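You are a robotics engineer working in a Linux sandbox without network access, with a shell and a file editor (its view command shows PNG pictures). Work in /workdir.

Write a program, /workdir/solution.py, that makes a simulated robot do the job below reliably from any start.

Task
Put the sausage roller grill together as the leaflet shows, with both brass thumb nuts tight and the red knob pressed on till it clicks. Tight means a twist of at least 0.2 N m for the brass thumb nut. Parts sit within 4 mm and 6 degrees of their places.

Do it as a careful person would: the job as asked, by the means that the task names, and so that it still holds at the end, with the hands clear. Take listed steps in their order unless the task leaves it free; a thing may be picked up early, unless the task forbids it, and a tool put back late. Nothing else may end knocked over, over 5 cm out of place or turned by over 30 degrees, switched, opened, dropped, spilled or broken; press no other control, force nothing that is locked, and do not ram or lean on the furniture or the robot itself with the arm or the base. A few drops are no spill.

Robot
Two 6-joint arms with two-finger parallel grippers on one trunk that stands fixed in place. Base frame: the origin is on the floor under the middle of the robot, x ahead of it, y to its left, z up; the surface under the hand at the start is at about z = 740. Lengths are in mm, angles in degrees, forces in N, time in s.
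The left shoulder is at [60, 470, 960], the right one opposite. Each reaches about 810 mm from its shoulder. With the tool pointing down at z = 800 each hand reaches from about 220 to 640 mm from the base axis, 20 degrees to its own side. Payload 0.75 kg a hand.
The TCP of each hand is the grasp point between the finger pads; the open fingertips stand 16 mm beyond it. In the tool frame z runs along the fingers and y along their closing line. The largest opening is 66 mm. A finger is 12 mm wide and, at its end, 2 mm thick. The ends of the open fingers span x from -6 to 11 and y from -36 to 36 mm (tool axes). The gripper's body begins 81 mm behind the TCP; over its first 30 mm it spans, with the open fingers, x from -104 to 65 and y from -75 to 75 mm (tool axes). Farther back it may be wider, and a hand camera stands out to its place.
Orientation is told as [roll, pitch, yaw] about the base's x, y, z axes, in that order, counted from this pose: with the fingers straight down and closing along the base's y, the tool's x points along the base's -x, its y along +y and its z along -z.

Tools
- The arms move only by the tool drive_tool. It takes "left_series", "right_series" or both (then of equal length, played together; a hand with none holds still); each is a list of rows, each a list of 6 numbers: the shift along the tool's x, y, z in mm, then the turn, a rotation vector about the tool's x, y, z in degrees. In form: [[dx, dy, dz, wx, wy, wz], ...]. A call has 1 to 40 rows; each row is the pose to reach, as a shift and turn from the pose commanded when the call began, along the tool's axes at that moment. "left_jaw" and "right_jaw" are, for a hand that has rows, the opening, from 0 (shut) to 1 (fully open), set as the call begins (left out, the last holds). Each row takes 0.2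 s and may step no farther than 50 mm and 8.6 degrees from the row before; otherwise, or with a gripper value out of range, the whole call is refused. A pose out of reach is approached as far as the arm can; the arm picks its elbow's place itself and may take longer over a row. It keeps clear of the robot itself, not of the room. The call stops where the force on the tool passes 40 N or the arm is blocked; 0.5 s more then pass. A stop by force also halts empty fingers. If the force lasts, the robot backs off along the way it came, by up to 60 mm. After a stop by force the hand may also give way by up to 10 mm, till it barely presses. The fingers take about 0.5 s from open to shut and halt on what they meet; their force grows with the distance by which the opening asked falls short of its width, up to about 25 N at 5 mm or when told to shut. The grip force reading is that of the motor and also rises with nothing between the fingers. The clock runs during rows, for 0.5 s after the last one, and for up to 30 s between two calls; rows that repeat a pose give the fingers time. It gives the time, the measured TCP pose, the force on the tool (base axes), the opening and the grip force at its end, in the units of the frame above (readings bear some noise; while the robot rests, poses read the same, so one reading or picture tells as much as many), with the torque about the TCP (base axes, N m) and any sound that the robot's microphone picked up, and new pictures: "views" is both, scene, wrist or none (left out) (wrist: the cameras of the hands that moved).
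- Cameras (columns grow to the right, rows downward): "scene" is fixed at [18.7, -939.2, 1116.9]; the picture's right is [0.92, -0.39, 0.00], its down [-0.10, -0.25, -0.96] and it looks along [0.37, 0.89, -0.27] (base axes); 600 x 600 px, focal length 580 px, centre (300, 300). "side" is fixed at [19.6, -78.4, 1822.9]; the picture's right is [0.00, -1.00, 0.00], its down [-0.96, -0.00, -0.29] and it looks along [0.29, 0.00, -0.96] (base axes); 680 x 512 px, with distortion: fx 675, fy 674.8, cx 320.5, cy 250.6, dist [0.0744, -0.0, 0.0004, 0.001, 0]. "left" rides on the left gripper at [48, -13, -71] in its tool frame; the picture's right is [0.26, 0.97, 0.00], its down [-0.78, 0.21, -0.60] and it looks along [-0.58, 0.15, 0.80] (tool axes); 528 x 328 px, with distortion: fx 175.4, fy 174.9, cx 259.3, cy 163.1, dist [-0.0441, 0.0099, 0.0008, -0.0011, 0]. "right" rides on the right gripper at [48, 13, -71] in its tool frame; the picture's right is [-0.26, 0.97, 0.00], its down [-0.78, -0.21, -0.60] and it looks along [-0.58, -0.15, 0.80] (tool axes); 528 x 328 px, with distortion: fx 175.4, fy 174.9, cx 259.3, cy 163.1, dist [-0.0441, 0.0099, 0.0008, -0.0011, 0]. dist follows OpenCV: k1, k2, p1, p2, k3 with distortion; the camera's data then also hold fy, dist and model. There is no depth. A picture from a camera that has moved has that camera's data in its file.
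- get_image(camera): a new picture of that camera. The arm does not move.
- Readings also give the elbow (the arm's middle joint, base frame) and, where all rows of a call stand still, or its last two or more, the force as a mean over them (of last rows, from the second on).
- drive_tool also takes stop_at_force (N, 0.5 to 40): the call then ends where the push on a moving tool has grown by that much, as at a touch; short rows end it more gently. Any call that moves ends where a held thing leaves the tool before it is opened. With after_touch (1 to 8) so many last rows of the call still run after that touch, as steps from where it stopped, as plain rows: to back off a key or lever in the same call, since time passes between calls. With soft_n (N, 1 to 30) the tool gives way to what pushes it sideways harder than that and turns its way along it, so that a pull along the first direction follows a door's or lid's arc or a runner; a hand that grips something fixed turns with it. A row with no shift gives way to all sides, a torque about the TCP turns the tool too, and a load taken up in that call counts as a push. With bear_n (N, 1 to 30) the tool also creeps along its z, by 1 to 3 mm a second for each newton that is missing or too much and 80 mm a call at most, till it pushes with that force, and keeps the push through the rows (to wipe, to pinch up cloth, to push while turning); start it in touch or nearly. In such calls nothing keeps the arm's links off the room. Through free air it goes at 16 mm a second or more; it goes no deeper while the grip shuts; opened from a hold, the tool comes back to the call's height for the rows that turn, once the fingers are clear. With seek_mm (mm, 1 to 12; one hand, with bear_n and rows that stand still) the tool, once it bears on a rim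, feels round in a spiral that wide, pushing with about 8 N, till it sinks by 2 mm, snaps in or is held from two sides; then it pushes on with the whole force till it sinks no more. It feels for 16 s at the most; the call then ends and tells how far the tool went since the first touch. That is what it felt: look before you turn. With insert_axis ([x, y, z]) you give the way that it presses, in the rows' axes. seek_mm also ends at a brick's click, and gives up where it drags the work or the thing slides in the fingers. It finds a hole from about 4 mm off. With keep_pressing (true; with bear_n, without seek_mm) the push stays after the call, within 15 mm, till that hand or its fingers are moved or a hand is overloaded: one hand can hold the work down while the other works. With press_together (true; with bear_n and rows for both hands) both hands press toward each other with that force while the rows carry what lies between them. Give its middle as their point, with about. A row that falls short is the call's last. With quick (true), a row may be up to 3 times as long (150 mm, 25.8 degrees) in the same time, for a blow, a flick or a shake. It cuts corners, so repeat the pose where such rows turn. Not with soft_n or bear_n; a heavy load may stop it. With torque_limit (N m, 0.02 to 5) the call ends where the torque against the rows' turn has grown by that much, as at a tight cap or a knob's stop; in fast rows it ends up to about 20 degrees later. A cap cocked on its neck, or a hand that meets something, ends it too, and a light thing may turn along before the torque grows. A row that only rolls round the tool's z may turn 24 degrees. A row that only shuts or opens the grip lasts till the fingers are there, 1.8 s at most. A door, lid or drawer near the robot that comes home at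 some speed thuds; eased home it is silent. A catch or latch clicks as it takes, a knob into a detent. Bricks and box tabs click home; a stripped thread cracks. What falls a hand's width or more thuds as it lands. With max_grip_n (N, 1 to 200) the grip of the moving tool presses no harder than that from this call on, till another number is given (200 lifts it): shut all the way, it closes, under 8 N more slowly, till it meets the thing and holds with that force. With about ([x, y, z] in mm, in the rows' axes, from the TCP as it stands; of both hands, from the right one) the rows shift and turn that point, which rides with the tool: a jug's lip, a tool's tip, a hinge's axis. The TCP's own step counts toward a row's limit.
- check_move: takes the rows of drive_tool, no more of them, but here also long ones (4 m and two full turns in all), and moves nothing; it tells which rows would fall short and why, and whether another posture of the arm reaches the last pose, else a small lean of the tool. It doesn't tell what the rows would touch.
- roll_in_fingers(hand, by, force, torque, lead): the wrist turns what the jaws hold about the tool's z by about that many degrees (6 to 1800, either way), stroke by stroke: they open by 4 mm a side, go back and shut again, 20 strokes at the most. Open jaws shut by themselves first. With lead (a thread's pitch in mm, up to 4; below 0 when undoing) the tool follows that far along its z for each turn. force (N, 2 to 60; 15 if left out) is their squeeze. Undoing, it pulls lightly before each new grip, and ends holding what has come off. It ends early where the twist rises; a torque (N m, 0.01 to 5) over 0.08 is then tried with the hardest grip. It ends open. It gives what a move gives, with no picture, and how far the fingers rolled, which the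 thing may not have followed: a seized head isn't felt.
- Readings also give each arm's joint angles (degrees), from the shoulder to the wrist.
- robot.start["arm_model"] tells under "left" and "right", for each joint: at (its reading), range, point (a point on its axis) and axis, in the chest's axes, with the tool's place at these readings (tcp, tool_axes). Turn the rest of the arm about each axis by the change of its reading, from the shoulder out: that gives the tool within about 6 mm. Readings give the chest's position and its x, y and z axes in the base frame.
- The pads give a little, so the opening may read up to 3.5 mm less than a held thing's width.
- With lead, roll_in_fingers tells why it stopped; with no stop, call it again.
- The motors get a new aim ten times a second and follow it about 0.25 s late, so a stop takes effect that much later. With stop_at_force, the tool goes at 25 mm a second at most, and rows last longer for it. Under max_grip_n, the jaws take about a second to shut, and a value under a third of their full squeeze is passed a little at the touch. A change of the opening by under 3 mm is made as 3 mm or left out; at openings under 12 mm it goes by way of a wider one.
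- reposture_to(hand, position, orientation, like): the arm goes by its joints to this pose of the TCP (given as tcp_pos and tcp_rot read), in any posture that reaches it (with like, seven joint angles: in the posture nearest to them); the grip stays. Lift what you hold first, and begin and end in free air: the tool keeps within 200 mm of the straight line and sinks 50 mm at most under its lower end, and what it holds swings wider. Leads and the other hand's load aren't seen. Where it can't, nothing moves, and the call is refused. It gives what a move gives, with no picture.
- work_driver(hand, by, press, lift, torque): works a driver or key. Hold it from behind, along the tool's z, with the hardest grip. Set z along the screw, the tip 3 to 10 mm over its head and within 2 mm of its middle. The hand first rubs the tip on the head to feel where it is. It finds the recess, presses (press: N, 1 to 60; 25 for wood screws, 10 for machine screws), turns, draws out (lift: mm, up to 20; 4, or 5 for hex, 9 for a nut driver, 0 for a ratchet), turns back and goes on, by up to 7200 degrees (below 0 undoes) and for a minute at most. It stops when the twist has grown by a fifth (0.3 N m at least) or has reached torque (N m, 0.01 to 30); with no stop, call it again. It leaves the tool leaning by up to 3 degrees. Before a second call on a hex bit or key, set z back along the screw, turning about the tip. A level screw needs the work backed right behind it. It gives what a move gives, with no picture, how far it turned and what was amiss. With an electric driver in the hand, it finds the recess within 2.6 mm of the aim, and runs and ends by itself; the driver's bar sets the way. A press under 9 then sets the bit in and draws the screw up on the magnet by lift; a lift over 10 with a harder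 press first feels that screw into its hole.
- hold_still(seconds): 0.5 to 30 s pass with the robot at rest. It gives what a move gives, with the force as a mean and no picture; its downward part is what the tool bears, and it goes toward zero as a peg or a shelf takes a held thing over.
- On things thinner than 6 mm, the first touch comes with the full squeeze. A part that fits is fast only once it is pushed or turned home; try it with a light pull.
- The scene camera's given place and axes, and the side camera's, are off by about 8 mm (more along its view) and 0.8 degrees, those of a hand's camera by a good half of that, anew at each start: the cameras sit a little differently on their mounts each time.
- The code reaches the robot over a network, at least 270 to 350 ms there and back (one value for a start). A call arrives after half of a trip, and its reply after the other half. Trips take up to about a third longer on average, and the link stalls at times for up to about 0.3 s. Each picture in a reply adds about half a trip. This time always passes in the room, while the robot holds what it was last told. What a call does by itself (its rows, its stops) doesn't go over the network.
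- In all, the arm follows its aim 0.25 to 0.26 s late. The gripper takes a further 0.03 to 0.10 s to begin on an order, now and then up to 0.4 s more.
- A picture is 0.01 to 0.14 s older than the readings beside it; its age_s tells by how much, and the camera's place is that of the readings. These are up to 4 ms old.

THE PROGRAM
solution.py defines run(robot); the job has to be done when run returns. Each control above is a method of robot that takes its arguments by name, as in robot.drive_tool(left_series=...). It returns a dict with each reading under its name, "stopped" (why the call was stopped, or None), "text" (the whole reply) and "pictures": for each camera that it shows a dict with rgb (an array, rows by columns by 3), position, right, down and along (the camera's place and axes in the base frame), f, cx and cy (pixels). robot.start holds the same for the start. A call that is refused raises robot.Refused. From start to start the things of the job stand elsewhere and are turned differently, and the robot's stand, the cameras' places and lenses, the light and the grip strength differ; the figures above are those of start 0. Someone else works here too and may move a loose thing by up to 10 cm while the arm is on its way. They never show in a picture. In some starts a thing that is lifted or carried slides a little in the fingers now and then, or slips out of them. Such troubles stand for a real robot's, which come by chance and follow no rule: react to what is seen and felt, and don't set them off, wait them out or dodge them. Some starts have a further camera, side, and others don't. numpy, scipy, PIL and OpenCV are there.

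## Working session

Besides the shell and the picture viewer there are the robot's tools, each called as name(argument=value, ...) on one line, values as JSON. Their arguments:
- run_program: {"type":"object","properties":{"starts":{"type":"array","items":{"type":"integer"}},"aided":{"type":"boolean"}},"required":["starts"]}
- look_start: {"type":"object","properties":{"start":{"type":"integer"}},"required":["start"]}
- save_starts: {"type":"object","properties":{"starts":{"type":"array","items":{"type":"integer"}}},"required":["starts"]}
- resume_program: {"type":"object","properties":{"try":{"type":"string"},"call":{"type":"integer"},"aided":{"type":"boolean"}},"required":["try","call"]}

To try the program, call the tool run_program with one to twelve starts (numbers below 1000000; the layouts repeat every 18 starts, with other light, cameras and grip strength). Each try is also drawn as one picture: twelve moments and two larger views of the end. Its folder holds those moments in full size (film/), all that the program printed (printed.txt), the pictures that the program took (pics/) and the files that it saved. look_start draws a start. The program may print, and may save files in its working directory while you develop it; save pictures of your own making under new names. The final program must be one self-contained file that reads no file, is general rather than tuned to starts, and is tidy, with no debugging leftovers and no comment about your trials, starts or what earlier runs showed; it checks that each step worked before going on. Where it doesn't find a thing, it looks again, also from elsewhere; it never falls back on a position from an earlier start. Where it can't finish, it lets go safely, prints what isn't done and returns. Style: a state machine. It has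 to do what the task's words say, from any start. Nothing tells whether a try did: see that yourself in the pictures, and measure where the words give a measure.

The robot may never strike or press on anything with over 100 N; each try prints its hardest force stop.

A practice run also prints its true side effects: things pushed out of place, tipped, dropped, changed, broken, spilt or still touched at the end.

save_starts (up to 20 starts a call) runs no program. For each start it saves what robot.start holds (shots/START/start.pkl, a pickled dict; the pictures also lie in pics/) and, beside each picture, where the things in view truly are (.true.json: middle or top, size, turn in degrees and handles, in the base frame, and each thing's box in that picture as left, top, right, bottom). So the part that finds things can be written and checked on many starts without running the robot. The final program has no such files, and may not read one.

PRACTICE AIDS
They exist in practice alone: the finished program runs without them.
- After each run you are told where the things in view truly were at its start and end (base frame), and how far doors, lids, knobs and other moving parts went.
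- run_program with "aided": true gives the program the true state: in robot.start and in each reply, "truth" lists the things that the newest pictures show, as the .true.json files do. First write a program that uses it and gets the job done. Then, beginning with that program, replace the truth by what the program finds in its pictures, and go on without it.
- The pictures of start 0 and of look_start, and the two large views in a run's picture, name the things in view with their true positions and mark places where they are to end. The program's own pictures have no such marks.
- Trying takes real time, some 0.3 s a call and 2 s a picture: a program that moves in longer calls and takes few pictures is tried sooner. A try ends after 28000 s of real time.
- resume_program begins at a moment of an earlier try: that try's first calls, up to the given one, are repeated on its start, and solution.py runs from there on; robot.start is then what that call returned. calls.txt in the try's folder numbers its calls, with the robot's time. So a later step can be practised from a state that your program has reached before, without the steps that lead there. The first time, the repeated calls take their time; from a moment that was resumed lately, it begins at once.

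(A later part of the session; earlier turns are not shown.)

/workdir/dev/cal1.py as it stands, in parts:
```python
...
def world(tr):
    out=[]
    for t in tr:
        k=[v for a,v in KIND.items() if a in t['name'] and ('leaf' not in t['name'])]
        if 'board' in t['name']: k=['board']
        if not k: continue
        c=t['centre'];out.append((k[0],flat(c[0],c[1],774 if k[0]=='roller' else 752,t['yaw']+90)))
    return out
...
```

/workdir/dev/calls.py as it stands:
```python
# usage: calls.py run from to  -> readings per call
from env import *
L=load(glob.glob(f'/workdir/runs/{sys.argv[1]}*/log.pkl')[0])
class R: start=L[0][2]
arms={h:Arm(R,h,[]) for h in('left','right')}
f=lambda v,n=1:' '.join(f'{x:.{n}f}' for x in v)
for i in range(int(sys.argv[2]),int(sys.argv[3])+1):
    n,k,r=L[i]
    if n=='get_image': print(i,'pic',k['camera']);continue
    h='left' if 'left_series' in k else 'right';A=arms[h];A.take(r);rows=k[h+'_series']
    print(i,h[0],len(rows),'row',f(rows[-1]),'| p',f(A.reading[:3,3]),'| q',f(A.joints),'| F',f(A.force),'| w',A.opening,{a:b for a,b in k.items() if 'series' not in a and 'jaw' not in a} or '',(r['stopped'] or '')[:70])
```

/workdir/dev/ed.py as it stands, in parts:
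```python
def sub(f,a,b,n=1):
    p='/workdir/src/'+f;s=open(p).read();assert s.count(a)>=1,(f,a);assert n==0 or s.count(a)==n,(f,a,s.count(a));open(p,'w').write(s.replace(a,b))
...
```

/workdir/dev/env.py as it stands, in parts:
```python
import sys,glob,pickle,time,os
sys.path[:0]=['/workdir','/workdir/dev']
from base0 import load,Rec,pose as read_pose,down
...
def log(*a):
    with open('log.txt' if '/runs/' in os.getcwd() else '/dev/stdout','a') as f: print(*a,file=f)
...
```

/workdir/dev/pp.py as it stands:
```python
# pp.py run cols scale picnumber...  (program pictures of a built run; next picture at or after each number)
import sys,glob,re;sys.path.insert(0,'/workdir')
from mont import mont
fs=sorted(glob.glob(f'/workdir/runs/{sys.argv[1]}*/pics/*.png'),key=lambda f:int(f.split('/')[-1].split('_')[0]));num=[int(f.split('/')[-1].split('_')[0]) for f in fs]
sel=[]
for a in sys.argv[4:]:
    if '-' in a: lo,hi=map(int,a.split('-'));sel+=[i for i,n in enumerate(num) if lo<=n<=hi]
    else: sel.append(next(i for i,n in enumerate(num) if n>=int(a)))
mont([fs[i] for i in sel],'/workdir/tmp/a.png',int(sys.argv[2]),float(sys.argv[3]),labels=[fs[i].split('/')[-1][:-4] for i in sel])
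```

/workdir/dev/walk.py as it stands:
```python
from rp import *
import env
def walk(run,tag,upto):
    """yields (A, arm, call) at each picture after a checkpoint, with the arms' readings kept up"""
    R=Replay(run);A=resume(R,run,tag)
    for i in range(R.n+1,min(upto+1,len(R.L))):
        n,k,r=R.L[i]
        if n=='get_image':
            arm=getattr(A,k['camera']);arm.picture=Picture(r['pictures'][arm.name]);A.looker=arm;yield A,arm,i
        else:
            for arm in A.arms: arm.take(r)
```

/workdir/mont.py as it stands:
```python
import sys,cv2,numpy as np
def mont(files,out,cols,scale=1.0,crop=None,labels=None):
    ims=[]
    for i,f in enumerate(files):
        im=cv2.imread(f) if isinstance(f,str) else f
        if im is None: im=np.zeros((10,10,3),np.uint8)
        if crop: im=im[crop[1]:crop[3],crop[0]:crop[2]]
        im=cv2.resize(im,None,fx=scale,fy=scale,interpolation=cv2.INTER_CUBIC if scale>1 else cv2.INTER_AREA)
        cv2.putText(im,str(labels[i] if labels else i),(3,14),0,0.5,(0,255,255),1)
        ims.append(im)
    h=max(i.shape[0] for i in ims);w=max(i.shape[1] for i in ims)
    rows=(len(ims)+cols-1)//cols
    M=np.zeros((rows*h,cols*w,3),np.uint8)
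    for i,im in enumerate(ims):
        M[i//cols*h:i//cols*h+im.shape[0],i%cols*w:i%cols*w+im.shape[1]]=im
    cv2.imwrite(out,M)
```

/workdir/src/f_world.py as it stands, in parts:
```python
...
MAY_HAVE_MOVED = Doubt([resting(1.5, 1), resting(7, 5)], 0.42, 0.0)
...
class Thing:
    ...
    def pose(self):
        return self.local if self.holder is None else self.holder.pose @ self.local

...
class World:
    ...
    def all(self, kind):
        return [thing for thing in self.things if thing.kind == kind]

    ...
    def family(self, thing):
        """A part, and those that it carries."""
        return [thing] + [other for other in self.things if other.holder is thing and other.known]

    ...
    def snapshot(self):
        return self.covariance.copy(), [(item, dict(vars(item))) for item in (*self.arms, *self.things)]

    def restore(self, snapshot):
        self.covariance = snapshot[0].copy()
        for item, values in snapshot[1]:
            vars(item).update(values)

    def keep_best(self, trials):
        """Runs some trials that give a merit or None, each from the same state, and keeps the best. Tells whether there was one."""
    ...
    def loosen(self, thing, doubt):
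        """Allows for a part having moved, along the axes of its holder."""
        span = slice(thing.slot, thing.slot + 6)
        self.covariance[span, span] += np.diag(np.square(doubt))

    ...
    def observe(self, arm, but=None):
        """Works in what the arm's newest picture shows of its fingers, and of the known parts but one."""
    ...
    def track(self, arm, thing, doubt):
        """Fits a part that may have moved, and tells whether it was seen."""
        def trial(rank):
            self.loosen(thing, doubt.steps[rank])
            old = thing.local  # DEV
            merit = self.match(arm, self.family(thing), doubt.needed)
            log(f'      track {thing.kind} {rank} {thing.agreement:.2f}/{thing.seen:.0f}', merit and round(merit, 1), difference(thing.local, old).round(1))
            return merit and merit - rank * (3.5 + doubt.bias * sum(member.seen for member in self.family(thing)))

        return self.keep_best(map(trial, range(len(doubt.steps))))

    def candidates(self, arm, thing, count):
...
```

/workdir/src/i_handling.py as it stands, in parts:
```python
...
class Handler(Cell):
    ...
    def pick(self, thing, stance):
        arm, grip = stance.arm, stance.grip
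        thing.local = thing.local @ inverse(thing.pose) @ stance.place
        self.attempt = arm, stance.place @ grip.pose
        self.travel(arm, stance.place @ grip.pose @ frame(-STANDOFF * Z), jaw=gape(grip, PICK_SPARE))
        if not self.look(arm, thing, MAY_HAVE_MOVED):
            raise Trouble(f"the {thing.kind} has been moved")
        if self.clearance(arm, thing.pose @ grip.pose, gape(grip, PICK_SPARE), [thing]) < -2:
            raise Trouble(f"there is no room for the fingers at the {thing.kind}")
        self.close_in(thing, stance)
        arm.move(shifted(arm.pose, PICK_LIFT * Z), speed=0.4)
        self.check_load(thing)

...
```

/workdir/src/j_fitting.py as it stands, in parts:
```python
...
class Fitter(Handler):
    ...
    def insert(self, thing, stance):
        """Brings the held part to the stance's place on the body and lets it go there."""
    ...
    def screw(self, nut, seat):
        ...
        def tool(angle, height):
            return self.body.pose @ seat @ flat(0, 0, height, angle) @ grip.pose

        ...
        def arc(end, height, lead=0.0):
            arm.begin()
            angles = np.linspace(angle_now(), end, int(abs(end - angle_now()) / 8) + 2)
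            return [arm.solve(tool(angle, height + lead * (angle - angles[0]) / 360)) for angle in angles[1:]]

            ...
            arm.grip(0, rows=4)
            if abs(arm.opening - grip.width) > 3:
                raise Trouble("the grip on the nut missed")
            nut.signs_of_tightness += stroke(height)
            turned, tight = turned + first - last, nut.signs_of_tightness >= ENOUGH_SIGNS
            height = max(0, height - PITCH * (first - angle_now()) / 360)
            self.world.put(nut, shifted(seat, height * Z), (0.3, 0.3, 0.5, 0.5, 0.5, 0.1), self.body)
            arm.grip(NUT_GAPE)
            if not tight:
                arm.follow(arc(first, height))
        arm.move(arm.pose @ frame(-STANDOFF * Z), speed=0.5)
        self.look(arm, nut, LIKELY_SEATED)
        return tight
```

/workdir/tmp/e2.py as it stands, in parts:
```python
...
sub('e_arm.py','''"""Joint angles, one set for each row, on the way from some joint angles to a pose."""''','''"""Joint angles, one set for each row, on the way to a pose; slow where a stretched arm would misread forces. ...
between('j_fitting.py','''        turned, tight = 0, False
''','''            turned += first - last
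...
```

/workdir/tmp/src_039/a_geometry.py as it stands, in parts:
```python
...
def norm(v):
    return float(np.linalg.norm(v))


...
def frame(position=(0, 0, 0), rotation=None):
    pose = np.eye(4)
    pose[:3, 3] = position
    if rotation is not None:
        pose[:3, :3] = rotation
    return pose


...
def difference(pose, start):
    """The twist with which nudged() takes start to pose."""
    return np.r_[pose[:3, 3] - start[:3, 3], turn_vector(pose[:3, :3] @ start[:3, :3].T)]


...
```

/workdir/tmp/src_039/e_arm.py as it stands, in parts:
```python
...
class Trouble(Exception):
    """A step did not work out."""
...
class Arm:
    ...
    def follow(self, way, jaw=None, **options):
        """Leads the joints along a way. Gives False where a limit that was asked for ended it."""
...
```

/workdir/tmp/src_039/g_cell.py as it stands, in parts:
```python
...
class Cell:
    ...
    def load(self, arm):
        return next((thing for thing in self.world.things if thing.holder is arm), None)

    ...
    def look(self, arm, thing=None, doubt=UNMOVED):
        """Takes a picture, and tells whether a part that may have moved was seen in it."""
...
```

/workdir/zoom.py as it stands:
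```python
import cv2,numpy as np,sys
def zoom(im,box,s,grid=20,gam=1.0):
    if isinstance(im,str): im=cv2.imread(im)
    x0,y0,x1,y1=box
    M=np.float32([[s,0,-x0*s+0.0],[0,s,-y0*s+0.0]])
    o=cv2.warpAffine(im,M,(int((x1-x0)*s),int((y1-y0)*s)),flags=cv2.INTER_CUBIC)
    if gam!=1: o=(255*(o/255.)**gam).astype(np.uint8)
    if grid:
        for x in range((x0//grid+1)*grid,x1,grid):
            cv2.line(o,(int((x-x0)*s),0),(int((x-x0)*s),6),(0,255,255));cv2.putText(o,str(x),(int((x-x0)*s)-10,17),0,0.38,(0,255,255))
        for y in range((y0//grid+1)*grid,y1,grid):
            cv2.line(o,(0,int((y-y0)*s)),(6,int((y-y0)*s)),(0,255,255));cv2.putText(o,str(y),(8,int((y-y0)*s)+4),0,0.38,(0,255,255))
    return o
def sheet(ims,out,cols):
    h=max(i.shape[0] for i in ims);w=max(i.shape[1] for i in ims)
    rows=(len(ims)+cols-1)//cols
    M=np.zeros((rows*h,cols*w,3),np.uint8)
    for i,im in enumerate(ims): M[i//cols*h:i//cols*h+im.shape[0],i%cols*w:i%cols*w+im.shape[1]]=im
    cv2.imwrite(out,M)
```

View /workdir/tmp/a.png

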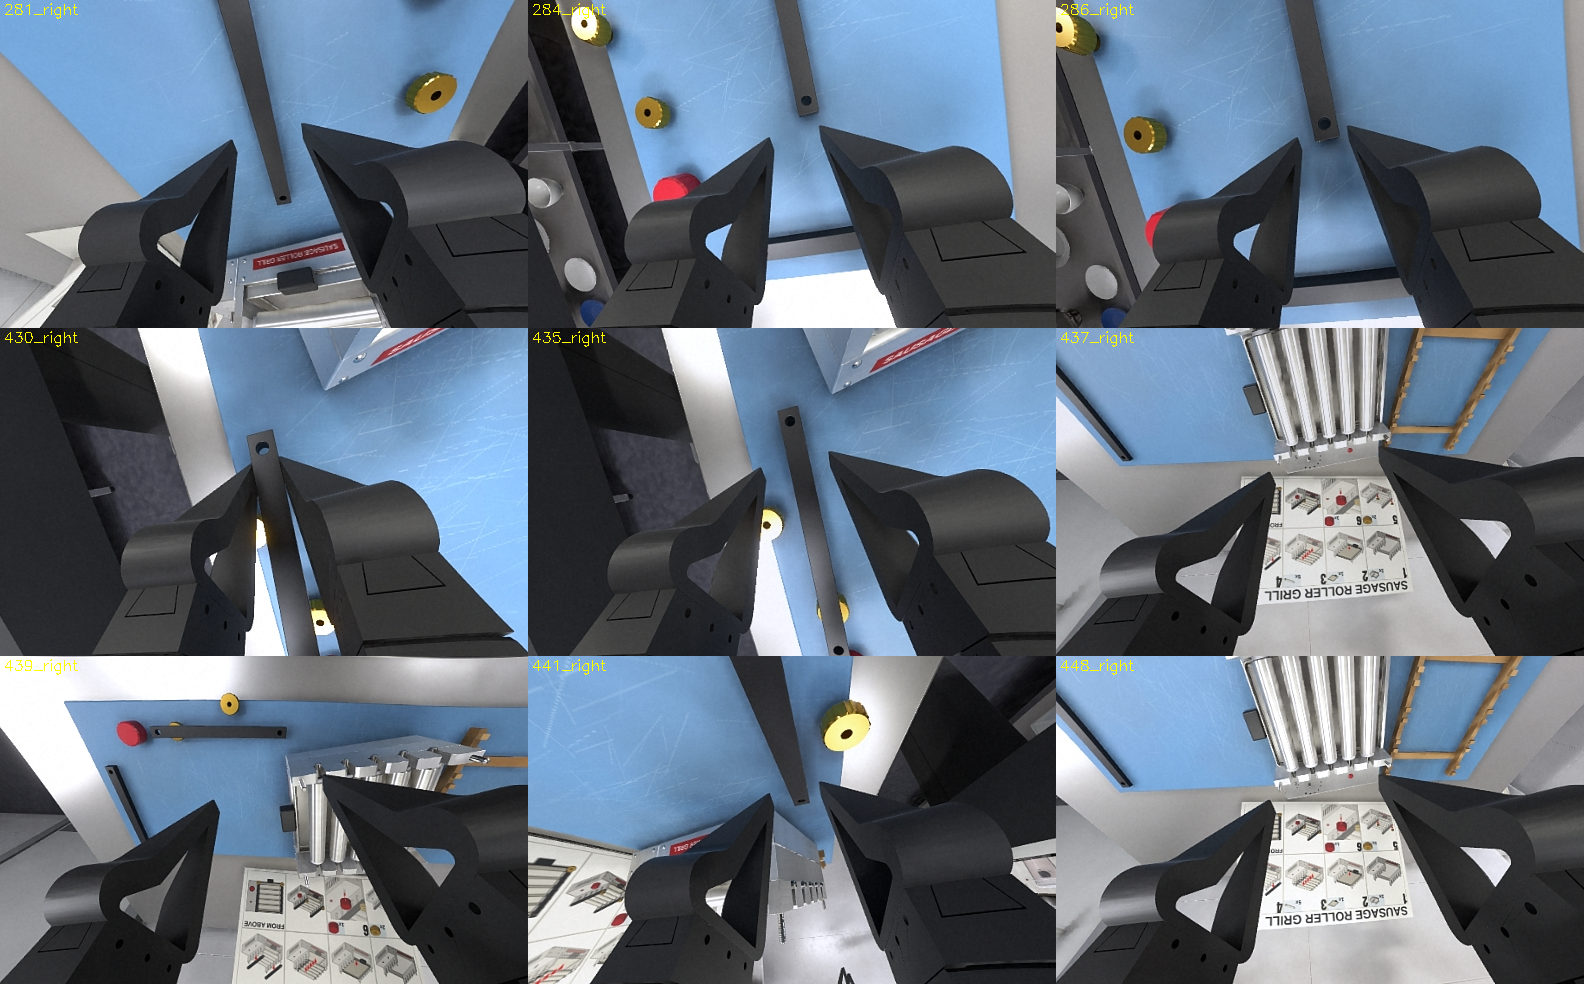

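```bash
cd /workdir; export OMP_NUM_THREADS=1 OPENBLAS_NUM_THREADS=1; cat tmp/t7a.txt; cat > tmp/e1.py <<'E'
import sys;sys.path.insert(0,'/workdir/dev')
from ed import *
sub('f_world.py','''        """Fits a part that may have moved, and tells whether it was seen."""
        def trial(rank):
            self.loosen(thing, doubt.steps[rank])
            old = thing.local  # DEV
''','''        """Fits a part that may have moved, and tells whether it was seen.

        Long sides go on fitting when a part is moved along them, so a loose part is tried that way too.
        """
        def trial(rank, slide):
            self.loosen(thing, doubt.steps[rank])
            old = thing.local  # DEV
            thing.local = thing.local @ frame(slide)
''')
sub('f_world.py','''            log(f'      track {thing.kind} {rank} {thing.agreement:.2f}/{thing.seen:.0f}', merit and round(merit, 1), difference(thing.local, old).round(1))
            return merit and merit - rank * (3.5 + doubt.bias * sum(member.seen for member in self.family(thing)))

        return self.keep_best(map(trial, range(len(doubt.steps))))
''','''            if not slide.any() or merit: log(f'      track {thing.kind} {rank} {norm(slide):.0f} {thing.agreement:.2f}/{thing.seen:.0f}', merit and round(merit, 1), difference(thing.local, old).round(1))
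            seen = sum(member.seen for member in self.family(thing))
            return merit and merit - rank * (3.5 + doubt.bias * seen) - slide.any() * 0.04 * seen

        trials = [(rank, 0 * X) for rank in range(len(doubt.steps))]
        if doubt.steps is MAY_HAVE_MOVED.steps and thing.holder is None:
            sides = [axis for axis in (X, Y) if axis @ (thing.shape.high - thing.shape.low) > 100]
            trials += [(1, along * axis) for axis in sides for along in range(-100, 101, 20) if along]
        return self.keep_best(itertools.starmap(trial, trials))
''')
sub('i_handling.py','''        if not self.look(arm, thing, MAY_HAVE_MOVED):
            raise Trouble(f"the {thing.kind} has been moved")''','''        if not self.look(arm, thing, MAY_HAVE_MOVED) or norm(thing.position - stance.place[:3, 3]) > 25:
            raise Trouble(f"the {thing.kind} has been moved")''')
E
python tmp/e1.py
cat > dev/t65.py <<'E'
from walk import *
import env
env.log=lambda *a:None
for run,tag,kind in [a.split(':') for a in sys.argv[1:]]:
    for A,arm,i in walk(run,tag,10**6):
        T=min((t for t in A.world.all(kind) if t not in A.fitted),key=lambda t:norm(t.position-arm.pose[:3,3]))
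        W=A.world;W.observe(arm,T);s=W.snapshot();ok=W.track(arm,T,MAY_HAVE_MOVED);ref=T.pose;out=f'{run} {tag} call {i} {ok} {T.agreement:.2f}/{T.seen:.0f}'
        t0=time.time()
        for d in ([(25,3),(-25,-3),(50,5),(-50,0),(90,4),(-90,-4)] if kind=='bar' else [(30,2),(-30,3),(3,50),(3,-30),(70,0)]):
            W.restore(s);T.local=T.local@frame((*d,0));ok=W.track(arm,T,MAY_HAVE_MOVED);out+=f' | {d[0]}:{int(ok)} {norm(T.position-ref[:3,3]):.1f}'
        print(out,round(time.time()-t0));break
E
cd dev; python t65.py 040_start11714:bar1:bar 040_start11714:bar2:bar 040_start4506:bar1:bar 040_start9910:bar2:bar 038_start142:bar1:bar 040_start4506:thepan:pan 040_start9910:thepan:pan
```

```text
0: pa:r0>r0-43w2c2!l12 ro:l20>l22 ro:l10>l61>r60>r10 ro:l0>l60>r70>r10 ro:l0>l60>r70>r10 ro:l0>l60>r70>r10 ba:r0>r0 ba:r20>r20 nu:r15>r15@l0/330.0 nu:r35>r35@r50/90.0 kn:r0>r0+63w35c0!r0 54
10: pa:r5>r5>.r5>r5-43w2c2!r0 ro:r41>r31 ro:l20>l62>r31>r14 ro:l10>l61>r70>r20 ro:l14>l61>r70>r10 ro:l22>l61>r60>r10 ba:r0>r0>.r40>r40 ba:r0>r0 nu:r45>r45@r50/54.0 nu:r15>r15@r20/108.0 kn:r5>r5>.l45>l45+63w35c0!l48 46
040_start11714 bar1 call 222 True 0.78/109 | 25:1 0.6 | -25:1 0.2 | 50:1 0.6 | -50:1 0.9 | 90:1 0.9 | -90:1 0.9 2
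040_start11714 bar2 call 266 True 0.78/108 | 25:1 0.3 | -25:1 0.4 | 50:1 0.6 | -50:1 0.7 | 90:1 0.7 | -90:1 0.6 2
040_start4506 bar1 call 259 True 0.75/155 | 25:1 0.2 | -25:1 0.6 | 50:1 0.6 | -50:1 0.7 | 90:1 0.8 | -90:1 0.6 2
040_start9910 bar2 call 379 True 0.74/152 | 25:1 0.1 | -25:1 0.7 | 50:1 1.2 | -50:1 1.2 | 90:1 1.2 | -90:1 1.2 2
038_start142 bar1 call 245 True 0.72/168 | 25:1 0.2 | -25:1 0.9 | 50:1 1.4 | -50:1 1.4 | 90:1 1.3 | -90:1 1.3 2
040_start4506 thepan call 32 True 0.63/151 | 30:1 2.6 | -30:1 0.1 | 3:1 2.6 | 3:1 2.6 | 70:1 2.5 4
040_start9910 thepan call 38 True 0.64/147 | 30:1 0.0 | -30:1 0.0 | 3:1 0.1 | 3:1 0.1 | 70:1 0.0 4
```

```bash
cd /workdir; cat runs/039_start4506/printed.txt; python - <<'E'
L=[l.split() for l in open('/workdir/runs/039_start4506/calls.txt')]
pics=[int(l[0]) for l in L if l[-1]=='get_image']
print(len(L),L[0],len(pics))
import glob
fs=sorted(glob.glob('/workdir/runs/039_start4506/pics/*.png'),key=lambda f:int(f.split('/')[-1].split('_')[0]))
print([f.split('/')[-1][:-4].replace('_right','r').replace('_left','l') for f in fs][-75:])
E
grep -n "TROUBLE" -B14 runs/040_start4506/log.txt | cut -c1-170
```

```text
Done: the pan
Done: roller 1
Done: roller 2
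Done: roller 3
Done: roller 4
Done: roller 5
Done: bar 1
Done: bar 2
Done: nut 1
Trouble in fasten: the fingers did not get to the nut
Trouble in fasten: the grip on the nut missed
Done: nut 2
Done: the knob
The grill is put together.
513 ['1', '3.5', 's', 'drive_tool'] 137
['213r', '216r', '221r', '224r', '230r', '234r', '236r', '240r', '243r', '247r', '249r', '251r', '256r', '260r', '262l', '264l', '272l', '277l', '281l', '283l', '285l', '287l', '292l', '295r', '297r', '302r', '305r', '307r', '309r', '312r', '314r', '316r', '324r', '334r', '345r', '356r', '367r', '377r', '388r', '391r', '393r', '399r', '401r', '406r', '408r', '411r', '415l', '417l', '429l', '437l', '448l', '459l', '467r', '470l', '472l', '474l', '483l', '491l', '504r', '507l', '509l', '511l', '527l', '529r', '531r', '533r', '538r', '541r', '547r', '552r', '555r', '559r', '561r', '566r', '568r']
92-      track roller 1 0.67/34 8.8 [ 0.4  0.   0.6  0.1 -0.4  0.2]
93-  steer [[-0.5, -0.2, -1.6], [0.9, -0.2, -2.2]] 0.42/10
94-      track roller 0 0.71/31 9.6 [-0.2 -0.   0.1 -0.   0.1 -0.1]
95-      track roller 1 0.71/30 9.3 [-0.7 -0.   0.2 -0.   0.3 -0.1]
96-  lowered [[-0.1, 2.2, -8.4], [-1.0, 2.2, -7.6]] [-0.4  0.5 -0.2]
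97-  down [[-1.0, -2.1, 16.3], [0.9, -2.1, 16.9]] [-2.3  1.2  3.2]
98-  down [[-2.0, -3.6, 10.1], [2.5, -3.7, 12.3]] [-3.7  3.8  9.6]
99-  down [[0.3, -4.5, 11.2], [2.3, -4.5, 9.9]] [-2.6  1.1 15.2]
100-      track roller 0 0.46/26 -4.6 [ 1.4  0.3  0.4  0.1  0.  -0.2]
101-      track roller 1 0.59/28 4.3 [ 3.  -0.6  2.4 -1.3 -0.  -2. ]
102-  released True [[0.3, -0.5, 4.2], [5.7, -0.6, 0.7]]
103-      track roller 0 0.53/20 2.5 [ 0.1 -0.2 -0.1 -0.1 -0.1 -0.3]
104-      track roller 1 0.64/20 3.6 [ 2.8 -0.8  2.8 -0.5  0.1  2.1]
105-  confirmed [[-0.0, -0.7, 4.1], [6.1, -0.8, 0.4]]
106:TROUBLE in fit: roller 1 is not in its place
--
110-      track body 1 0.68/198 71.5 [ 0.4  0.1  0.  -0.  -0.  -0.1]
111-      track roller 0 0.53/18 2.3 [ 0.2 -0.1 -0.  -0.   0.   0. ]
112-      track roller 1 0.67/20 4.3 [ 3.1 -1.   1.5 -1.4  0.2  2.1]
113-== fetch roller 1 196.9 call 105
114-plan [('r', 27, [0.0, 1.0, 11.0]), ('r', 28, [0.0, 1.0, 11.0])]
115-      track roller 0 0.57/28 2.8 [-0.6  1.8  0.1 -0.1  0.1  0.8]
116-      track roller 1 0.58/28 4.9 [-2.   2.3  0.  -0.   0.  -0.5]
117-      track roller 0 0.47/28 1.8 [-0.  -0.   0.1 -0.1 -0.  -0.1]
118-      settle [ 0.4  0.2  2.   0.3 -0.  -0.1] [-9.3 -7.8  0.4] 
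119-      settle [ 1.8  1.8  1.3  0.  -0.4  0.2] [-0.3 -0.8  1.9] 
120-      settle [ 0.1 -0.7 -2.1 -0.3  0.1 -0.5] [10.8  8.9 -2.2] 
121-      settle [-1.1 -0.8 -2.3 -0.5  0.3 -0.2] [-1.1 -0.4 -3.4] 
122-      settle [-0.4  0.3 -0.9 -0.2  0.   0.1] [ 5.8  5.6 -4.6] 
123-  gripped roller 20.9 [ 0.7 -0.3 -0.7  0.1 -0.   0.2]
124:TROUBLE in fetch: the grip on the roller missed
```

```bash
cd /workdir/dev; python pp.py 039_start4506 4 0.75 406-527; sed -n 72,135p ../runs/040_start4506/log.txt | cut -c1-150 | grep -v "track"
```

```text
      ODD roller 0.15/47
      settle [ 1.8  0.7 -0.1 -0.  -0.1  0.1] [-4.2  2.1  2.1] 
      settle [ 1.6 -0.2 -0.5 -0.  -0.1  0.3] [10.3 -3.6 -3.9] 
      settle [-0.6 -0.8 -1.1  0.   0.1  0.3] [ 7.6 -3.2 -5.6] 
  gripped roller 23.9 [-0.6 -0.8 -1.1  0.   0.1  0.3]
      ODD roller 0.29/60
== fit roller 1 144.4 call 76
  aside 1 0.76/38
  aside -1 0.32/4
      settle [ 0.3  0.7  0.9  0.2  0.3 -0. ] [-9.1 11.5 -0.7] 
      settle [ 1.2 -1.7  2.3 -0.4 -0.1 -0.2] [-3.1  4.2  0.5] 
      settle [-0.1 -0.3 -1.5 -0.1  0.2 -0.2] [ 10.3 -15.3  -3.8] 
  steer [[-0.5, -0.2, -1.6], [0.9, -0.2, -2.2]] 0.42/10
  lowered [[-0.1, 2.2, -8.4], [-1.0, 2.2, -7.6]] [-0.4  0.5 -0.2]
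  down [[-1.0, -2.1, 16.3], [0.9, -2.1, 16.9]] [-2.3  1.2  3.2]
  down [[-2.0, -3.6, 10.1], [2.5, -3.7, 12.3]] [-3.7  3.8  9.6]
  down [[0.3, -4.5, 11.2], [2.3, -4.5, 9.9]] [-2.6  1.1 15.2]
  released True [[0.3, -0.5, 4.2], [5.7, -0.6, 0.7]]
  confirmed [[-0.0, -0.7, 4.1], [6.1, -0.8, 0.4]]
TROUBLE in fit: roller 1 is not in its place
checkpoint trouble97 call 97
== recover roller 1 185.6 call 97
== fetch roller 1 196.9 call 105
plan [('r', 27, [0.0, 1.0, 11.0]), ('r', 28, [0.0, 1.0, 11.0])]
      settle [ 0.4  0.2  2.   0.3 -0.  -0.1] [-9.3 -7.8  0.4] 
      settle [ 1.8  1.8  1.3  0.  -0.4  0.2] [-0.3 -0.8  1.9] 
      settle [ 0.1 -0.7 -2.1 -0.3  0.1 -0.5] [10.8  8.9 -2.2] 
      settle [-1.1 -0.8 -2.3 -0.5  0.3 -0.2] [-1.1 -0.4 -3.4] 
      settle [-0.4  0.3 -0.9 -0.2  0.   0.1] [ 5.8  5.6 -4.6] 
  gripped roller 20.9 [ 0.7 -0.3 -0.7  0.1 -0.   0.2]
TROUBLE in fetch: the grip on the roller missed
checkpoint trouble115 call 115
== recover roller 1 216.6 call 115
== fetch roller 1 229.9 call 123
plan [('r', 27, [0.0, -6.0, 9.0]), ('r', 28, [0.0, -6.0, 9.0])]
```

View /workdir/tmp/a.png

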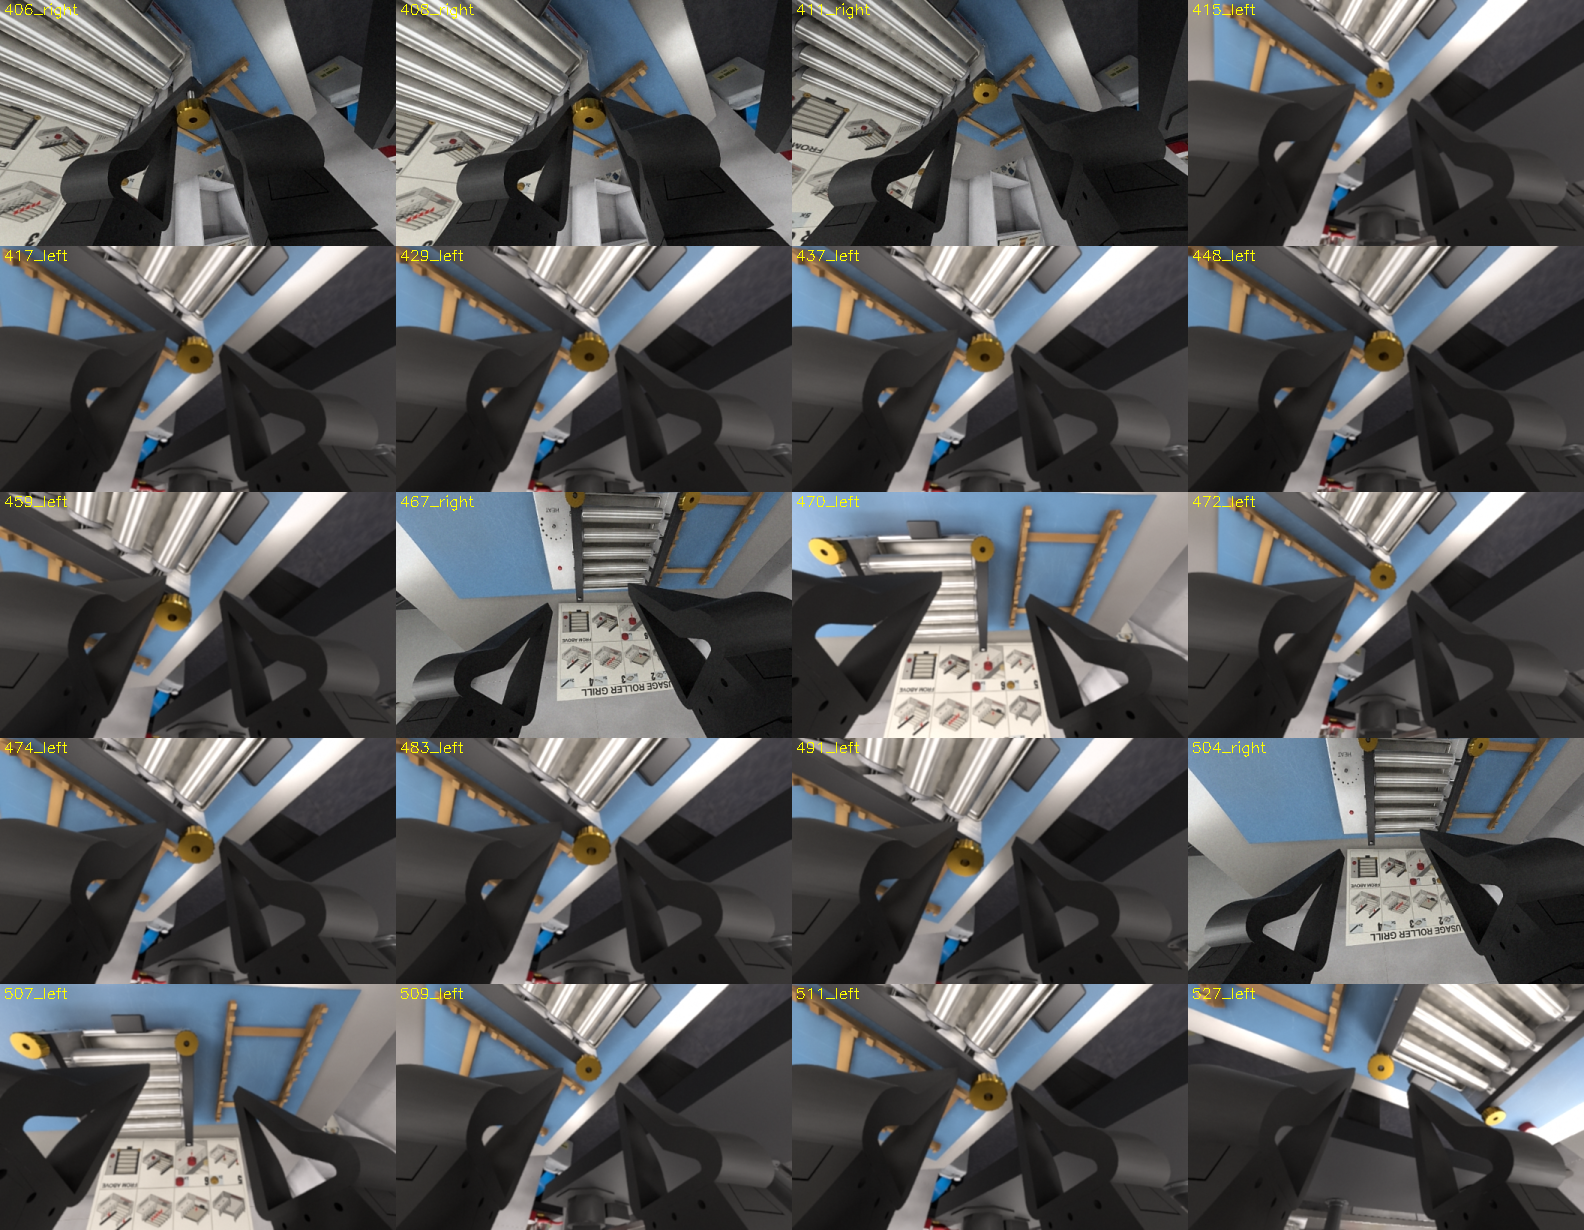

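```bash
cd /workdir; n=$(grep -n "== fasten nut 2" runs/040_start4506/log.txt | head -1 | cut -d: -f1); tail -n +$n runs/040_start4506/log.txt | grep -v "settle" | cut -c1-170 | head -50; cat tmp/t7a.txt | grep -o "^[0-9]*:\|kn:.*" | paste - -
```

```text
== fasten nut 2 913.6 call 437
strokes left 0.0 114.0 -216.0
      track nut 0 0.71/42 12.8 [-0.   0.3 -0.2 -0.1  0.   0. ]
      track nut 1 0.76/41 14.3 [-0.7  1.4 -3.  -0.1 -0.2 -0. ]
      track nut 0 0.63/53 12.3 [-0.  -0.  -0.2 -0.  -0.1  0. ]
  at [ 0.   0.8 -0.9  0.4  0.4  0.1]
  stroke h 5.6 0.63 w 25.5 to -216 [-0.5  0.8 -2.1] [-1.8  2.4  6.8] [-0.11 -0.13  0.03] False False
      track nut 0 0.62/55 11.8 [ 0.   0.  -0.2 -0.   0.  -0. ]
  at [-0.5  0.1 -1.1  0.2  0.1 -0.1]
  stroke h 4.5 0.62 w 25.5 to -216 [ 0.2  0.5 -2.1] [-1.7  0.8  3.8] [0.11 0.04 0.06] False False
      track nut 0 0.59/55 10.4 [ 0.   0.1 -0.  -0.   0.  -0. ]
  at [-0.4  0.7 -0.7  0.1  0.1 -0.5]
  stroke h 3.6 0.59 w 25.5 to -216 [-0.3  0.3 -1.8] [ 3.1 -3.   7.4] [ 0.31  0.02 -0.01] False False
      track nut 0 0.59/55 10.3 [-0.   0.   0.1 -0.  -0.  -0. ]
  at [ 0.8 -0.  -1.1 -0.2 -0.  -0.1]
  stroke h 2.8 0.59 w 25.1 to -216 [ 0.3  0.1 -2. ] [ 0.8 -1.   1.8] [0.09 0.08 0.04] False False
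      track nut 0 0.59/55 10.2 [-0.   0.  -0.1  0.  -0.   0. ]
  at [ 0.8 -0.7 -0.7  0.2  0.2  0.1]
  stroke h 1.7 0.59 w 25.1 to -216 [ 0.9  0.  -1.4] [ 7.1 -8.5  4.1] [0.1  0.12 0.  ] False False
      track nut 0 0.59/59 11.5 [ 0.   0.  -0.1  0.   0.   0. ]
  at [0.  1.3 0.9 0.1 0.1 0.1]
  stroke h 0.7 0.59 w 25.1 to -216 [-0.5  0.7 -0.2] [ 3.8 -5.  10.8] [0.14 0.27 0.03] False False
      ODD bar 0.03/117
      track nut 0 0.63/48 8.1 [-0.   0.3  1.3 -0.1 -0.  -0. ]
  at [ 0.8  1.1 -0.8  0.1  0.1  0.4]
stopped: stopped in row 31 (left hand): the torque grew by the amount asked; the commanded pose is now the measured one
  stroke h 1.3 0.63 w 23.9 to -120 [ 1.9 11.8 -2.1] [ 3.  -1.9  3.7] [-0.26  0.12 -0.39] True True
    tighten -124 [ 2.1 11.4 -2.2  2.2  0.6  4.2] [-13.2  21.6  -0.3] [ 0.04 -0.25  0.08] 0.09 23.9
    tighten -128 [ 2.3 11.2 -2.2  2.1  0.5  5.4] [-7.1 11.8  2.7] [ 0.39 -0.05  0.31] 0.31 23.9
    tighten -132 [ 3.6 11.8 -2.3  2.   0.6  3.4] [-13.3  23.4  -3.1] [ 0.04 -0.09 -0.04] -0.04 22.8
    tighten -136 [ 4.7 12.1 -2.2  1.9  0.5  4. ] [-6.9 12.4 -1.8] [0.31 0.11 0.09] 0.08 22.4
    tighten -140 [ 5.1 12.2 -2.2  1.8  0.4  5.1] [-8.1 13.7 -2.1] [0.32 0.01 0.22] 0.22 22.0
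    tighten -144 [ 5.6 12.1 -2.2  1.8  0.4  6.3] [-6.3 12.1 -0.7] [0.39 0.08 0.37] 0.36 22.0
      ODD body 0.23/69
      ODD bar 0.01/87
      track nut 0 0.34/41 None [0. 0. 0. 0. 0. 0.]
      track nut 1 0.77/42 14.6 [-1.8  1.7 -2.5 -1.9  1.  -0. ]
== check nut 2 1124.3 call 511
  checked [-1.8  1.7 -1.9]
== choose the knob 1124.3 call 511
checkpoint theknob call 511
== fetch the knob 1124.3 call 511
      track knob 0 0.86/39 17.0 [-0.4  1.2  0.  -0.  -0.  -0. ]
      track knob 1 0.86/39 17.8 [-0.5  1.5  0.   0.  -0.  -0. ]
  ends [173. 170. 171. 172. 171. 172. 172. 173.] [173. 173. 174. 175. 172. 172. 173. 171.] 1.0
plan [('r', 0, [1.0, 0.0, 23.0]), ('r', 0, [1.0, 0.0, 23.0])]
      track knob 0 0.77/46 16.8 [-0.2  0.5 -0.  -0.  -0.  -0. ]
      track knob 1 0.78/45 17.2 [-0.2  0.6  0.   0.  -0.  -0. ]
      track knob 0 0.77/56 19.9 [ 0.   0.2  0.1 -0.  -0.  -0. ]
  gripped knob 35.0 [ 0.7 -0.6  0.2 -0.2  0.1 -0.2]
0:	kn:r0>r0+63w35c0!r0 54
10:	kn:r5>r5>.l45>l45+63w35c0!l48 46
11:	kn:r15>r15+69w35c2!r24 41
```

```bash
cd /workdir/dev; export OMP_NUM_THREADS=1 OPENBLAS_NUM_THREADS=1; python calls.py 040_start4506 474 511 | cut -c1-220; python - <<'E'
from env import *
for run in ['040_start4506','040_start9910','040_start11714','038_start142']:
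    L=load(glob.glob(f'/workdir/runs/{run}*/log.pkl')[0])
    for h in('left','right'):
        f=[r[h+'_finger_force'] for n,k,r in L if 'torque_limit' in k and h+'_series' in k]
        if f: print(run,h,np.median(f))
E
```

```text
474 l 3 row 0.0 0.0 0.0 0.0 0.0 0.0 | p 377.6 43.5 888.6 | q -53.8 51.0 -38.6 1.2 77.3 163.3 | F -2.8 3.3 -0.4 | w 42.2  
475 l 36 row 2.5 -1.6 -16.2 0.6 2.1 84.1 | p 377.5 44.7 894.9 | q -53.6 50.0 -38.0 0.9 77.2 -112.0 | F 4.8 -5.8 -1.0 | w 42.2  
476 l 7 row 0.0 0.0 0.0 -0.0 0.0 -55.0 | p 377.5 44.1 895.7 | q -53.6 49.9 -38.0 0.9 77.1 -166.8 | F 2.2 -3.3 -2.0 | w 42.2  
477 pic left
478 l 2 row 0.5 0.1 16.9 -0.3 -1.4 0.0 | p 379.3 42.6 888.5 | q -53.6 51.3 -39.1 0.9 77.4 -166.9 | F -5.7 7.4 -0.5 | w 42.2  
479 l 2 row -1.3 2.6 -13.1 0.2 1.0 0.3 | p 378.6 43.0 888.9 | q -53.6 51.2 -39.0 0.9 77.5 -166.9 | F 7.4 -10.3 -2.2 | w 42.2  
480 l 4 row 0.0 0.0 0.0 0.0 0.0 0.0 | p 378.6 43.2 889.2 | q -53.6 51.1 -39.0 0.9 77.6 -166.9 | F 9.9 -13.6 -0.3 | w 25.1  
481 l 36 row -3.2 0.6 15.1 0.9 -1.2 -76.5 | p 378.9 44.6 888.4 | q -53.6 50.5 -37.6 1.2 76.3 115.8 | F -1.4 1.7 -0.2 | w 25.1 {'torque_limit': 0.15} 
482 l 6 row 0.0 0.1 -0.0 -0.0 0.0 47.2 | p 378.7 43.7 888.3 | q -53.7 50.5 -37.7 1.2 76.2 163.1 | F 7.1 -8.5 4.1 | w 25.1 {'torque_limit': 0.15} 
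483 l 3 row 0.0 0.0 0.0 0.0 0.0 0.0 | p 379.0 43.8 888.2 | q -53.7 50.5 -37.6 1.3 76.1 163.0 | F 2.4 -4.2 1.4 | w 42.2  
484 l 36 row 0.8 2.1 -3.4 -0.6 0.1 76.7 | p 374.4 44.2 887.7 | q -53.8 50.9 -38.4 0.6 77.8 -119.4 | F -6.1 8.8 -1.3 | w 42.2  
485 l 6 row 0.0 0.0 0.0 0.0 -0.0 -47.1 | p 375.0 43.5 886.0 | q -53.8 51.0 -38.2 0.6 77.2 -166.4 | F 3.0 -3.5 1.8 | w 42.2  
486 pic left
487 l 2 row 0.1 -5.2 -14.1 0.9 1.7 -0.5 | p 376.5 44.4 890.4 | q -53.7 50.4 -38.0 0.9 77.1 -166.6 | F 9.1 -12.0 -0.2 | w 42.2  
488 l 2 row 1.3 -0.9 13.5 -0.2 -1.0 -0.1 | p 379.3 43.2 888.5 | q -53.6 51.0 -38.6 1.0 77.0 -166.7 | F 1.2 -2.1 1.3 | w 42.2  
489 l 2 row -0.8 2.5 -12.2 0.2 0.9 0.3 | p 379.8 43.7 889.2 | q -53.5 50.8 -38.5 1.0 76.9 -166.7 | F 8.3 -10.5 -1.2 | w 42.2  
490 l 2 row -0.6 1.2 0.5 -0.0 -0.1 0.1 | p 378.2 45.1 889.5 | q -53.5 50.5 -37.9 0.9 76.9 -166.7 | F 3.8 -5.5 -3.2 | w 42.2  
491 l 4 row 0.0 0.0 0.0 0.0 0.0 0.0 | p 377.5 44.9 889.6 | q -53.6 50.5 -37.9 0.8 76.9 -166.8 | F 5.8 -7.3 0.5 | w 25.5  
492 l 36 row -1.0 0.6 16.5 0.8 -1.3 -76.5 | p 377.5 44.1 888.6 | q -53.7 50.7 -38.1 1.1 77.0 116.1 | F -3.2 5.6 5.6 | w 25.1 {'torque_limit': 0.15} 
493 l 6 row 0.0 0.1 -0.0 -0.0 0.0 47.2 | p 377.7 44.5 888.4 | q -53.7 50.7 -38.1 1.2 77.0 163.0 | F 3.8 -5.0 10.8 | w 25.1 {'torque_limit': 0.15} 
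494 l 3 row 0.0 0.0 0.0 0.0 0.0 0.0 | p 377.8 44.6 888.4 | q -53.7 50.7 -38.0 1.3 76.9 163.0 | F 3.2 -3.6 1.1 | w 42.2  
495 l 36 row 1.2 -0.9 0.3 -0.4 0.5 84.4 | p 377.4 44.0 883.8 | q -53.5 51.0 -37.7 0.6 76.3 -111.6 | F -3.4 5.3 -0.1 | w 42.2  
496 l 7 row 0.0 0.0 0.0 0.0 -0.0 -55.0 | p 369.9 30.0 884.6 | q -54.9 51.0 -37.8 0.2 74.5 -162.6 | F 4.8 -10.7 -6.1 | w 42.9  
497 pic left
498 l 2 row -4.9 -11.4 -21.6 0.9 0.3 -4.1 | p 382.7 53.3 890.6 | q -52.7 50.6 -38.4 1.3 78.5 -169.6 | F 1.2 -2.0 -4.9 | w 42.2  
499 l 2 row 3.3 10.1 3.7 -0.4 0.8 3.2 | p 378.7 46.6 891.8 | q -53.5 50.5 -38.3 1.3 77.6 -167.4 | F 9.2 -12.1 -0.1 | w 42.2  
500 l 2 row 1.6 1.9 14.1 -0.3 -1.1 0.2 | p 378.3 45.4 888.5 | q -53.5 50.6 -37.9 1.0 76.9 -166.9 | F -6.5 7.2 -0.2 | w 42.2  
501 l 4 row 0.0 0.0 0.0 0.0 0.0 0.0 | p 377.9 44.2 888.0 | q -53.6 50.7 -38.0 0.9 76.8 -167.4 | F 0.5 -0.4 4.0 | w 23.9  
502 l 36 row -2.9 0.7 2.2 0.2 -0.5 -76.0 | p 379.4 56.2 887.2 | q -53.0 50.3 -37.1 1.6 78.2 68.3 | F 3.0 -1.9 3.7 | w 23.9 {'torque_limit': 0.15} stopped in row 31 (left hand): the torque grew by the amount asked; th
503 l 2 row -11.9 6.9 -5.4 -2.1 -1.5 4.0 | p 379.6 55.8 887.1 | q -53.0 50.5 -37.4 1.7 78.5 68.0 | F -13.2 21.6 -0.3 | w 23.9  
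504 l 2 row 0.0 0.0 0.0 -0.0 -0.0 4.0 | p 379.8 55.6 887.1 | q -53.0 50.5 -37.4 1.7 78.3 70.9 | F -7.1 11.8 2.7 | w 23.9  
505 l 2 row 0.0 0.0 0.0 -0.0 0.0 4.0 | p 381.1 56.2 887.0 | q -52.8 50.5 -37.5 1.6 78.3 77.1 | F -13.3 23.4 -3.1 | w 22.8  
506 l 2 row 0.0 0.0 0.0 -0.0 0.0 4.0 | p 382.2 56.5 887.1 | q -52.7 50.5 -37.5 1.6 78.2 80.6 | F -6.9 12.4 -1.8 | w 22.4  
507 l 2 row 0.0 0.0 0.0 -0.0 -0.0 4.0 | p 382.6 56.6 887.1 | q -52.6 50.5 -37.5 1.6 78.1 83.5 | F -8.1 13.7 -2.1 | w 22.0  
508 l 2 row 0.0 0.0 0.0 0.0 -0.0 4.0 | p 383.1 56.5 887.1 | q -52.6 50.5 -37.5 1.6 78.1 86.4 | F -6.3 12.1 -0.7 | w 22.0  
509 l 3 row 0.0 0.0 0.0 0.0 0.0 0.0 | p 377.7 45.0 889.1 | q -53.6 50.6 -38.0 1.1 77.0 89.1 | F -2.3 4.3 -1.8 | w 41.8  
510 l 3 row 0.8 0.6 -59.9 -1.4 0.0 -0.1 | p 377.7 44.8 936.8 | q -53.7 48.1 -42.8 1.1 83.5 89.1 | F 0.9 -0.4 -3.9 | w 41.8  
511 pic left
040_start4506 left 28.1
040_start4506 right 28.1
040_start9910 right 32.9
040_start11714 right 32.8
038_start142 right 30.9
```

```bash
cd /workdir; export OMP_NUM_THREADS=1 OPENBLAS_NUM_THREADS=1; cat > tmp/e1.py <<'E'
import sys;sys.path.insert(0,'/workdir/dev')
from ed import *
sub('j_fitting.py','''            if not tight:
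                arm.follow(arc(first, height))
''','''            if not tight:
                arm.follow(arc(first, height + 4))
                log('  back', difference(arm.pose, tool(first, height + 4)).round(1))
                if norm((arm.pose - tool(first, height))[:2, 3]) > 10:
                    raise Trouble("the fingers caught on something beside the nut")
''')
E
python tmp/e1.py; sed -n 60,92p runs/040_start4506/log.txt | cut -c1-150; cat dev/pics.py; cd dev; python calls.py 040_start4506 84 96 | cut -c1-200
```

```text
  pushed 2 2.288890801946991 1.3888757046910236 [-6.1 -8.9  1.5]
    push [ 6. -0. -0.] [-3.5 -0.1 -0.3 -5.7 -1.1 -0.1] q [ 0.9 -0.1 -0.  -3.2  0.1  1. ] [-17.4  -4.   -2. ]
    let off [ 0.1  0.3 -0.2 -0.4  0.1  0.5] [-1.4 -2.8  1.1]
  pushed 2 2.288890801946991 1.0059982311563025
      track pan 0 0.70/70 18.6 [ 0.9  1.2 -0.  -0.  -0.   0.4]
      track pan 1 0.73/68 22.0 [ 1.2  1.1 -1.5 -1.9 -0.4  0.4]
== check the pan 123.1 call 65
  checked [-0.4  1.9  0.1]
== choose roller 1 123.1 call 65
checkpoint roller1 call 65
== fetch roller 1 123.1 call 65
plan [('l', 20, [0.0, 11.0, 11.0]), ('l', 44, [0.0, 11.0, 11.0])]
      track roller 0 0.62/104 22.5 [ 0.5 -0.4  0.2  0.  -0.  -0.3]
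      track roller 1 0.63/104 23.6 [ 0.5 -0.7  0.2 -0.   0.  -0.3]
      ODD roller 0.15/47
      track roller 0 0.61/100 20.9 [-0.2  0.   0.1  0.  -0.  -0.1]
      settle [ 1.8  0.7 -0.1 -0.  -0.1  0.1] [-4.2  2.1  2.1] 
      settle [ 1.6 -0.2 -0.5 -0.  -0.1  0.3] [10.3 -3.6 -3.9] 
      settle [-0.6 -0.8 -1.1  0.   0.1  0.3] [ 7.6 -3.2 -5.6] 
  gripped roller 23.9 [-0.6 -0.8 -1.1  0.   0.1  0.3]
      ODD roller 0.29/60
      track roller 0 0.67/93 24.4 [ 0.3  0.1  0.2 -0.1  0.2 -0.1]
      track roller 1 0.66/95 24.1 [ 1.6  0.1 -0.5 -0.1  0.1 -0.2]
== fit roller 1 144.4 call 76
      track roller 0 0.43/35 0.6 [ 0.1 -0.   0.7 -0.  -0.1 -0. ]
      track roller 1 0.70/30 6.7 [ 0.7 -0.   7.  -0.  -4.9 -0.1]
  aside 1 0.76/38
  aside -1 0.32/4
      settle [ 0.3  0.7  0.9  0.2  0.3 -0. ] [-9.1 11.5 -0.7] 
      settle [ 1.2 -1.7  2.3 -0.4 -0.1 -0.2] [-3.1  4.2  0.5] 
      settle [-0.1 -0.3 -1.5 -0.1  0.2 -0.2] [ 10.3 -15.3  -3.8] 
      track roller 0 0.67/33 8.5 [ 0.2  0.   0.4  0.  -0.3  0.1]
      track roller 1 0.67/34 8.8 [ 0.4  0.   0.6  0.1 -0.4  0.2]
# usage: pics.py run cols scale call...
from env import *
L=load(glob.glob(f'/workdir/runs/{sys.argv[1]}*/log.pkl')[0]);ims=[];s=float(sys.argv[3])
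for i in map(int,sys.argv[4:]):
    while L[i][0]!='get_image': i+=1
    im=np.asarray(list(L[i][2]['pictures'].values())[0]['rgb'])[...,2::-1].astype(np.uint8);im=cv2.resize(im,None,fx=s,fy=s,interpolation=cv2.INTER_CUBIC)
    cv2.putText(im,str(i),(4,im.shape[0]-6),0,.6,(0,255,255),2);ims.append(im)
sheet(ims,'/workdir/tmp/a.png',int(sys.argv[2]))
84 l 2 row -2.6 -2.0 -0.1 0.1 -0.2 -0.2 | p 522.8 -32.8 889.3 | q -52.8 61.5 -47.8 29.4 40.9 28.6 | F -3.1 4.2 0.5 | w 23.9  
85 l 2 row -2.1 8.9 -11.5 -0.6 -0.5 -0.3 | p 521.5 -31.4 885.5 | q -52.8 61.4 -47.2 29.4 40.7 28.5 | F 10.3 -15.3 -3.8 | w 23.9  
86 pic left
87 l 24 row 8.2 -20.9 19.6 1.0 1.6 0.4 | p 520.5 -29.1 876.0 | q -53.0 61.8 -46.0 31.5 40.0 26.2 | F -0.4 0.5 -0.2 | w 23.9  
88 pic left
89 l 8 row 2.4 -8.1 13.1 -0.1 -0.5 -0.1 | p 521.0 -33.2 865.5 | q -53.0 63.1 -46.2 32.0 38.4 26.2 | F -2.3 1.2 3.2 | w 23.9  
90 l 8 row 4.7 -10.7 10.8 0.3 0.2 -0.7 | p 521.2 -34.7 860.0 | q -53.1 63.6 -46.0 33.0 37.4 26.3 | F -3.7 3.8 9.6 | w 24.3  
91 l 8 row 5.5 -8.5 7.6 0.7 0.5 -2.0 | p 522.0 -35.5 859.1 | q -53.2 63.7 -45.6 34.1 36.5 23.8 | F -2.6 1.1 15.2 | w 24.7  
92 l 3 row 0.0 0.0 0.0 0.0 0.0 0.0 | p 521.5 -35.7 859.1 | q -53.2 63.7 -45.6 33.7 36.6 24.5 | F -1.0 1.9 -0.3 | w 42.6  
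93 l 3 row -6.8 11.8 -57.5 -1.1 -1.1 -0.2 | p 491.7 -15.0 868.0 | q -54.6 55.0 -30.1 42.6 31.3 13.7 | F 7.6 -11.5 -3.1 | w 42.9  
94 pic left
95 l 19 row 346.8 -12.9 -353.3 24.7 43.3 -77.6 | p 336.7 422.8 1046.8 | q -10.2 -4.3 7.8 0.7 85.4 5.9 | F 6.9 -1.9 1.6 | w 42.6  
96 r 14 row -238.1 288.7 36.6 -8.7 -12.6 -0.6 | p 500.8 -83.6 1022.6 | q 40.8 48.8 -58.7 1.3 82.3 27.2 | F -10.6 -7.8 -3.7 | w 65.7  
```

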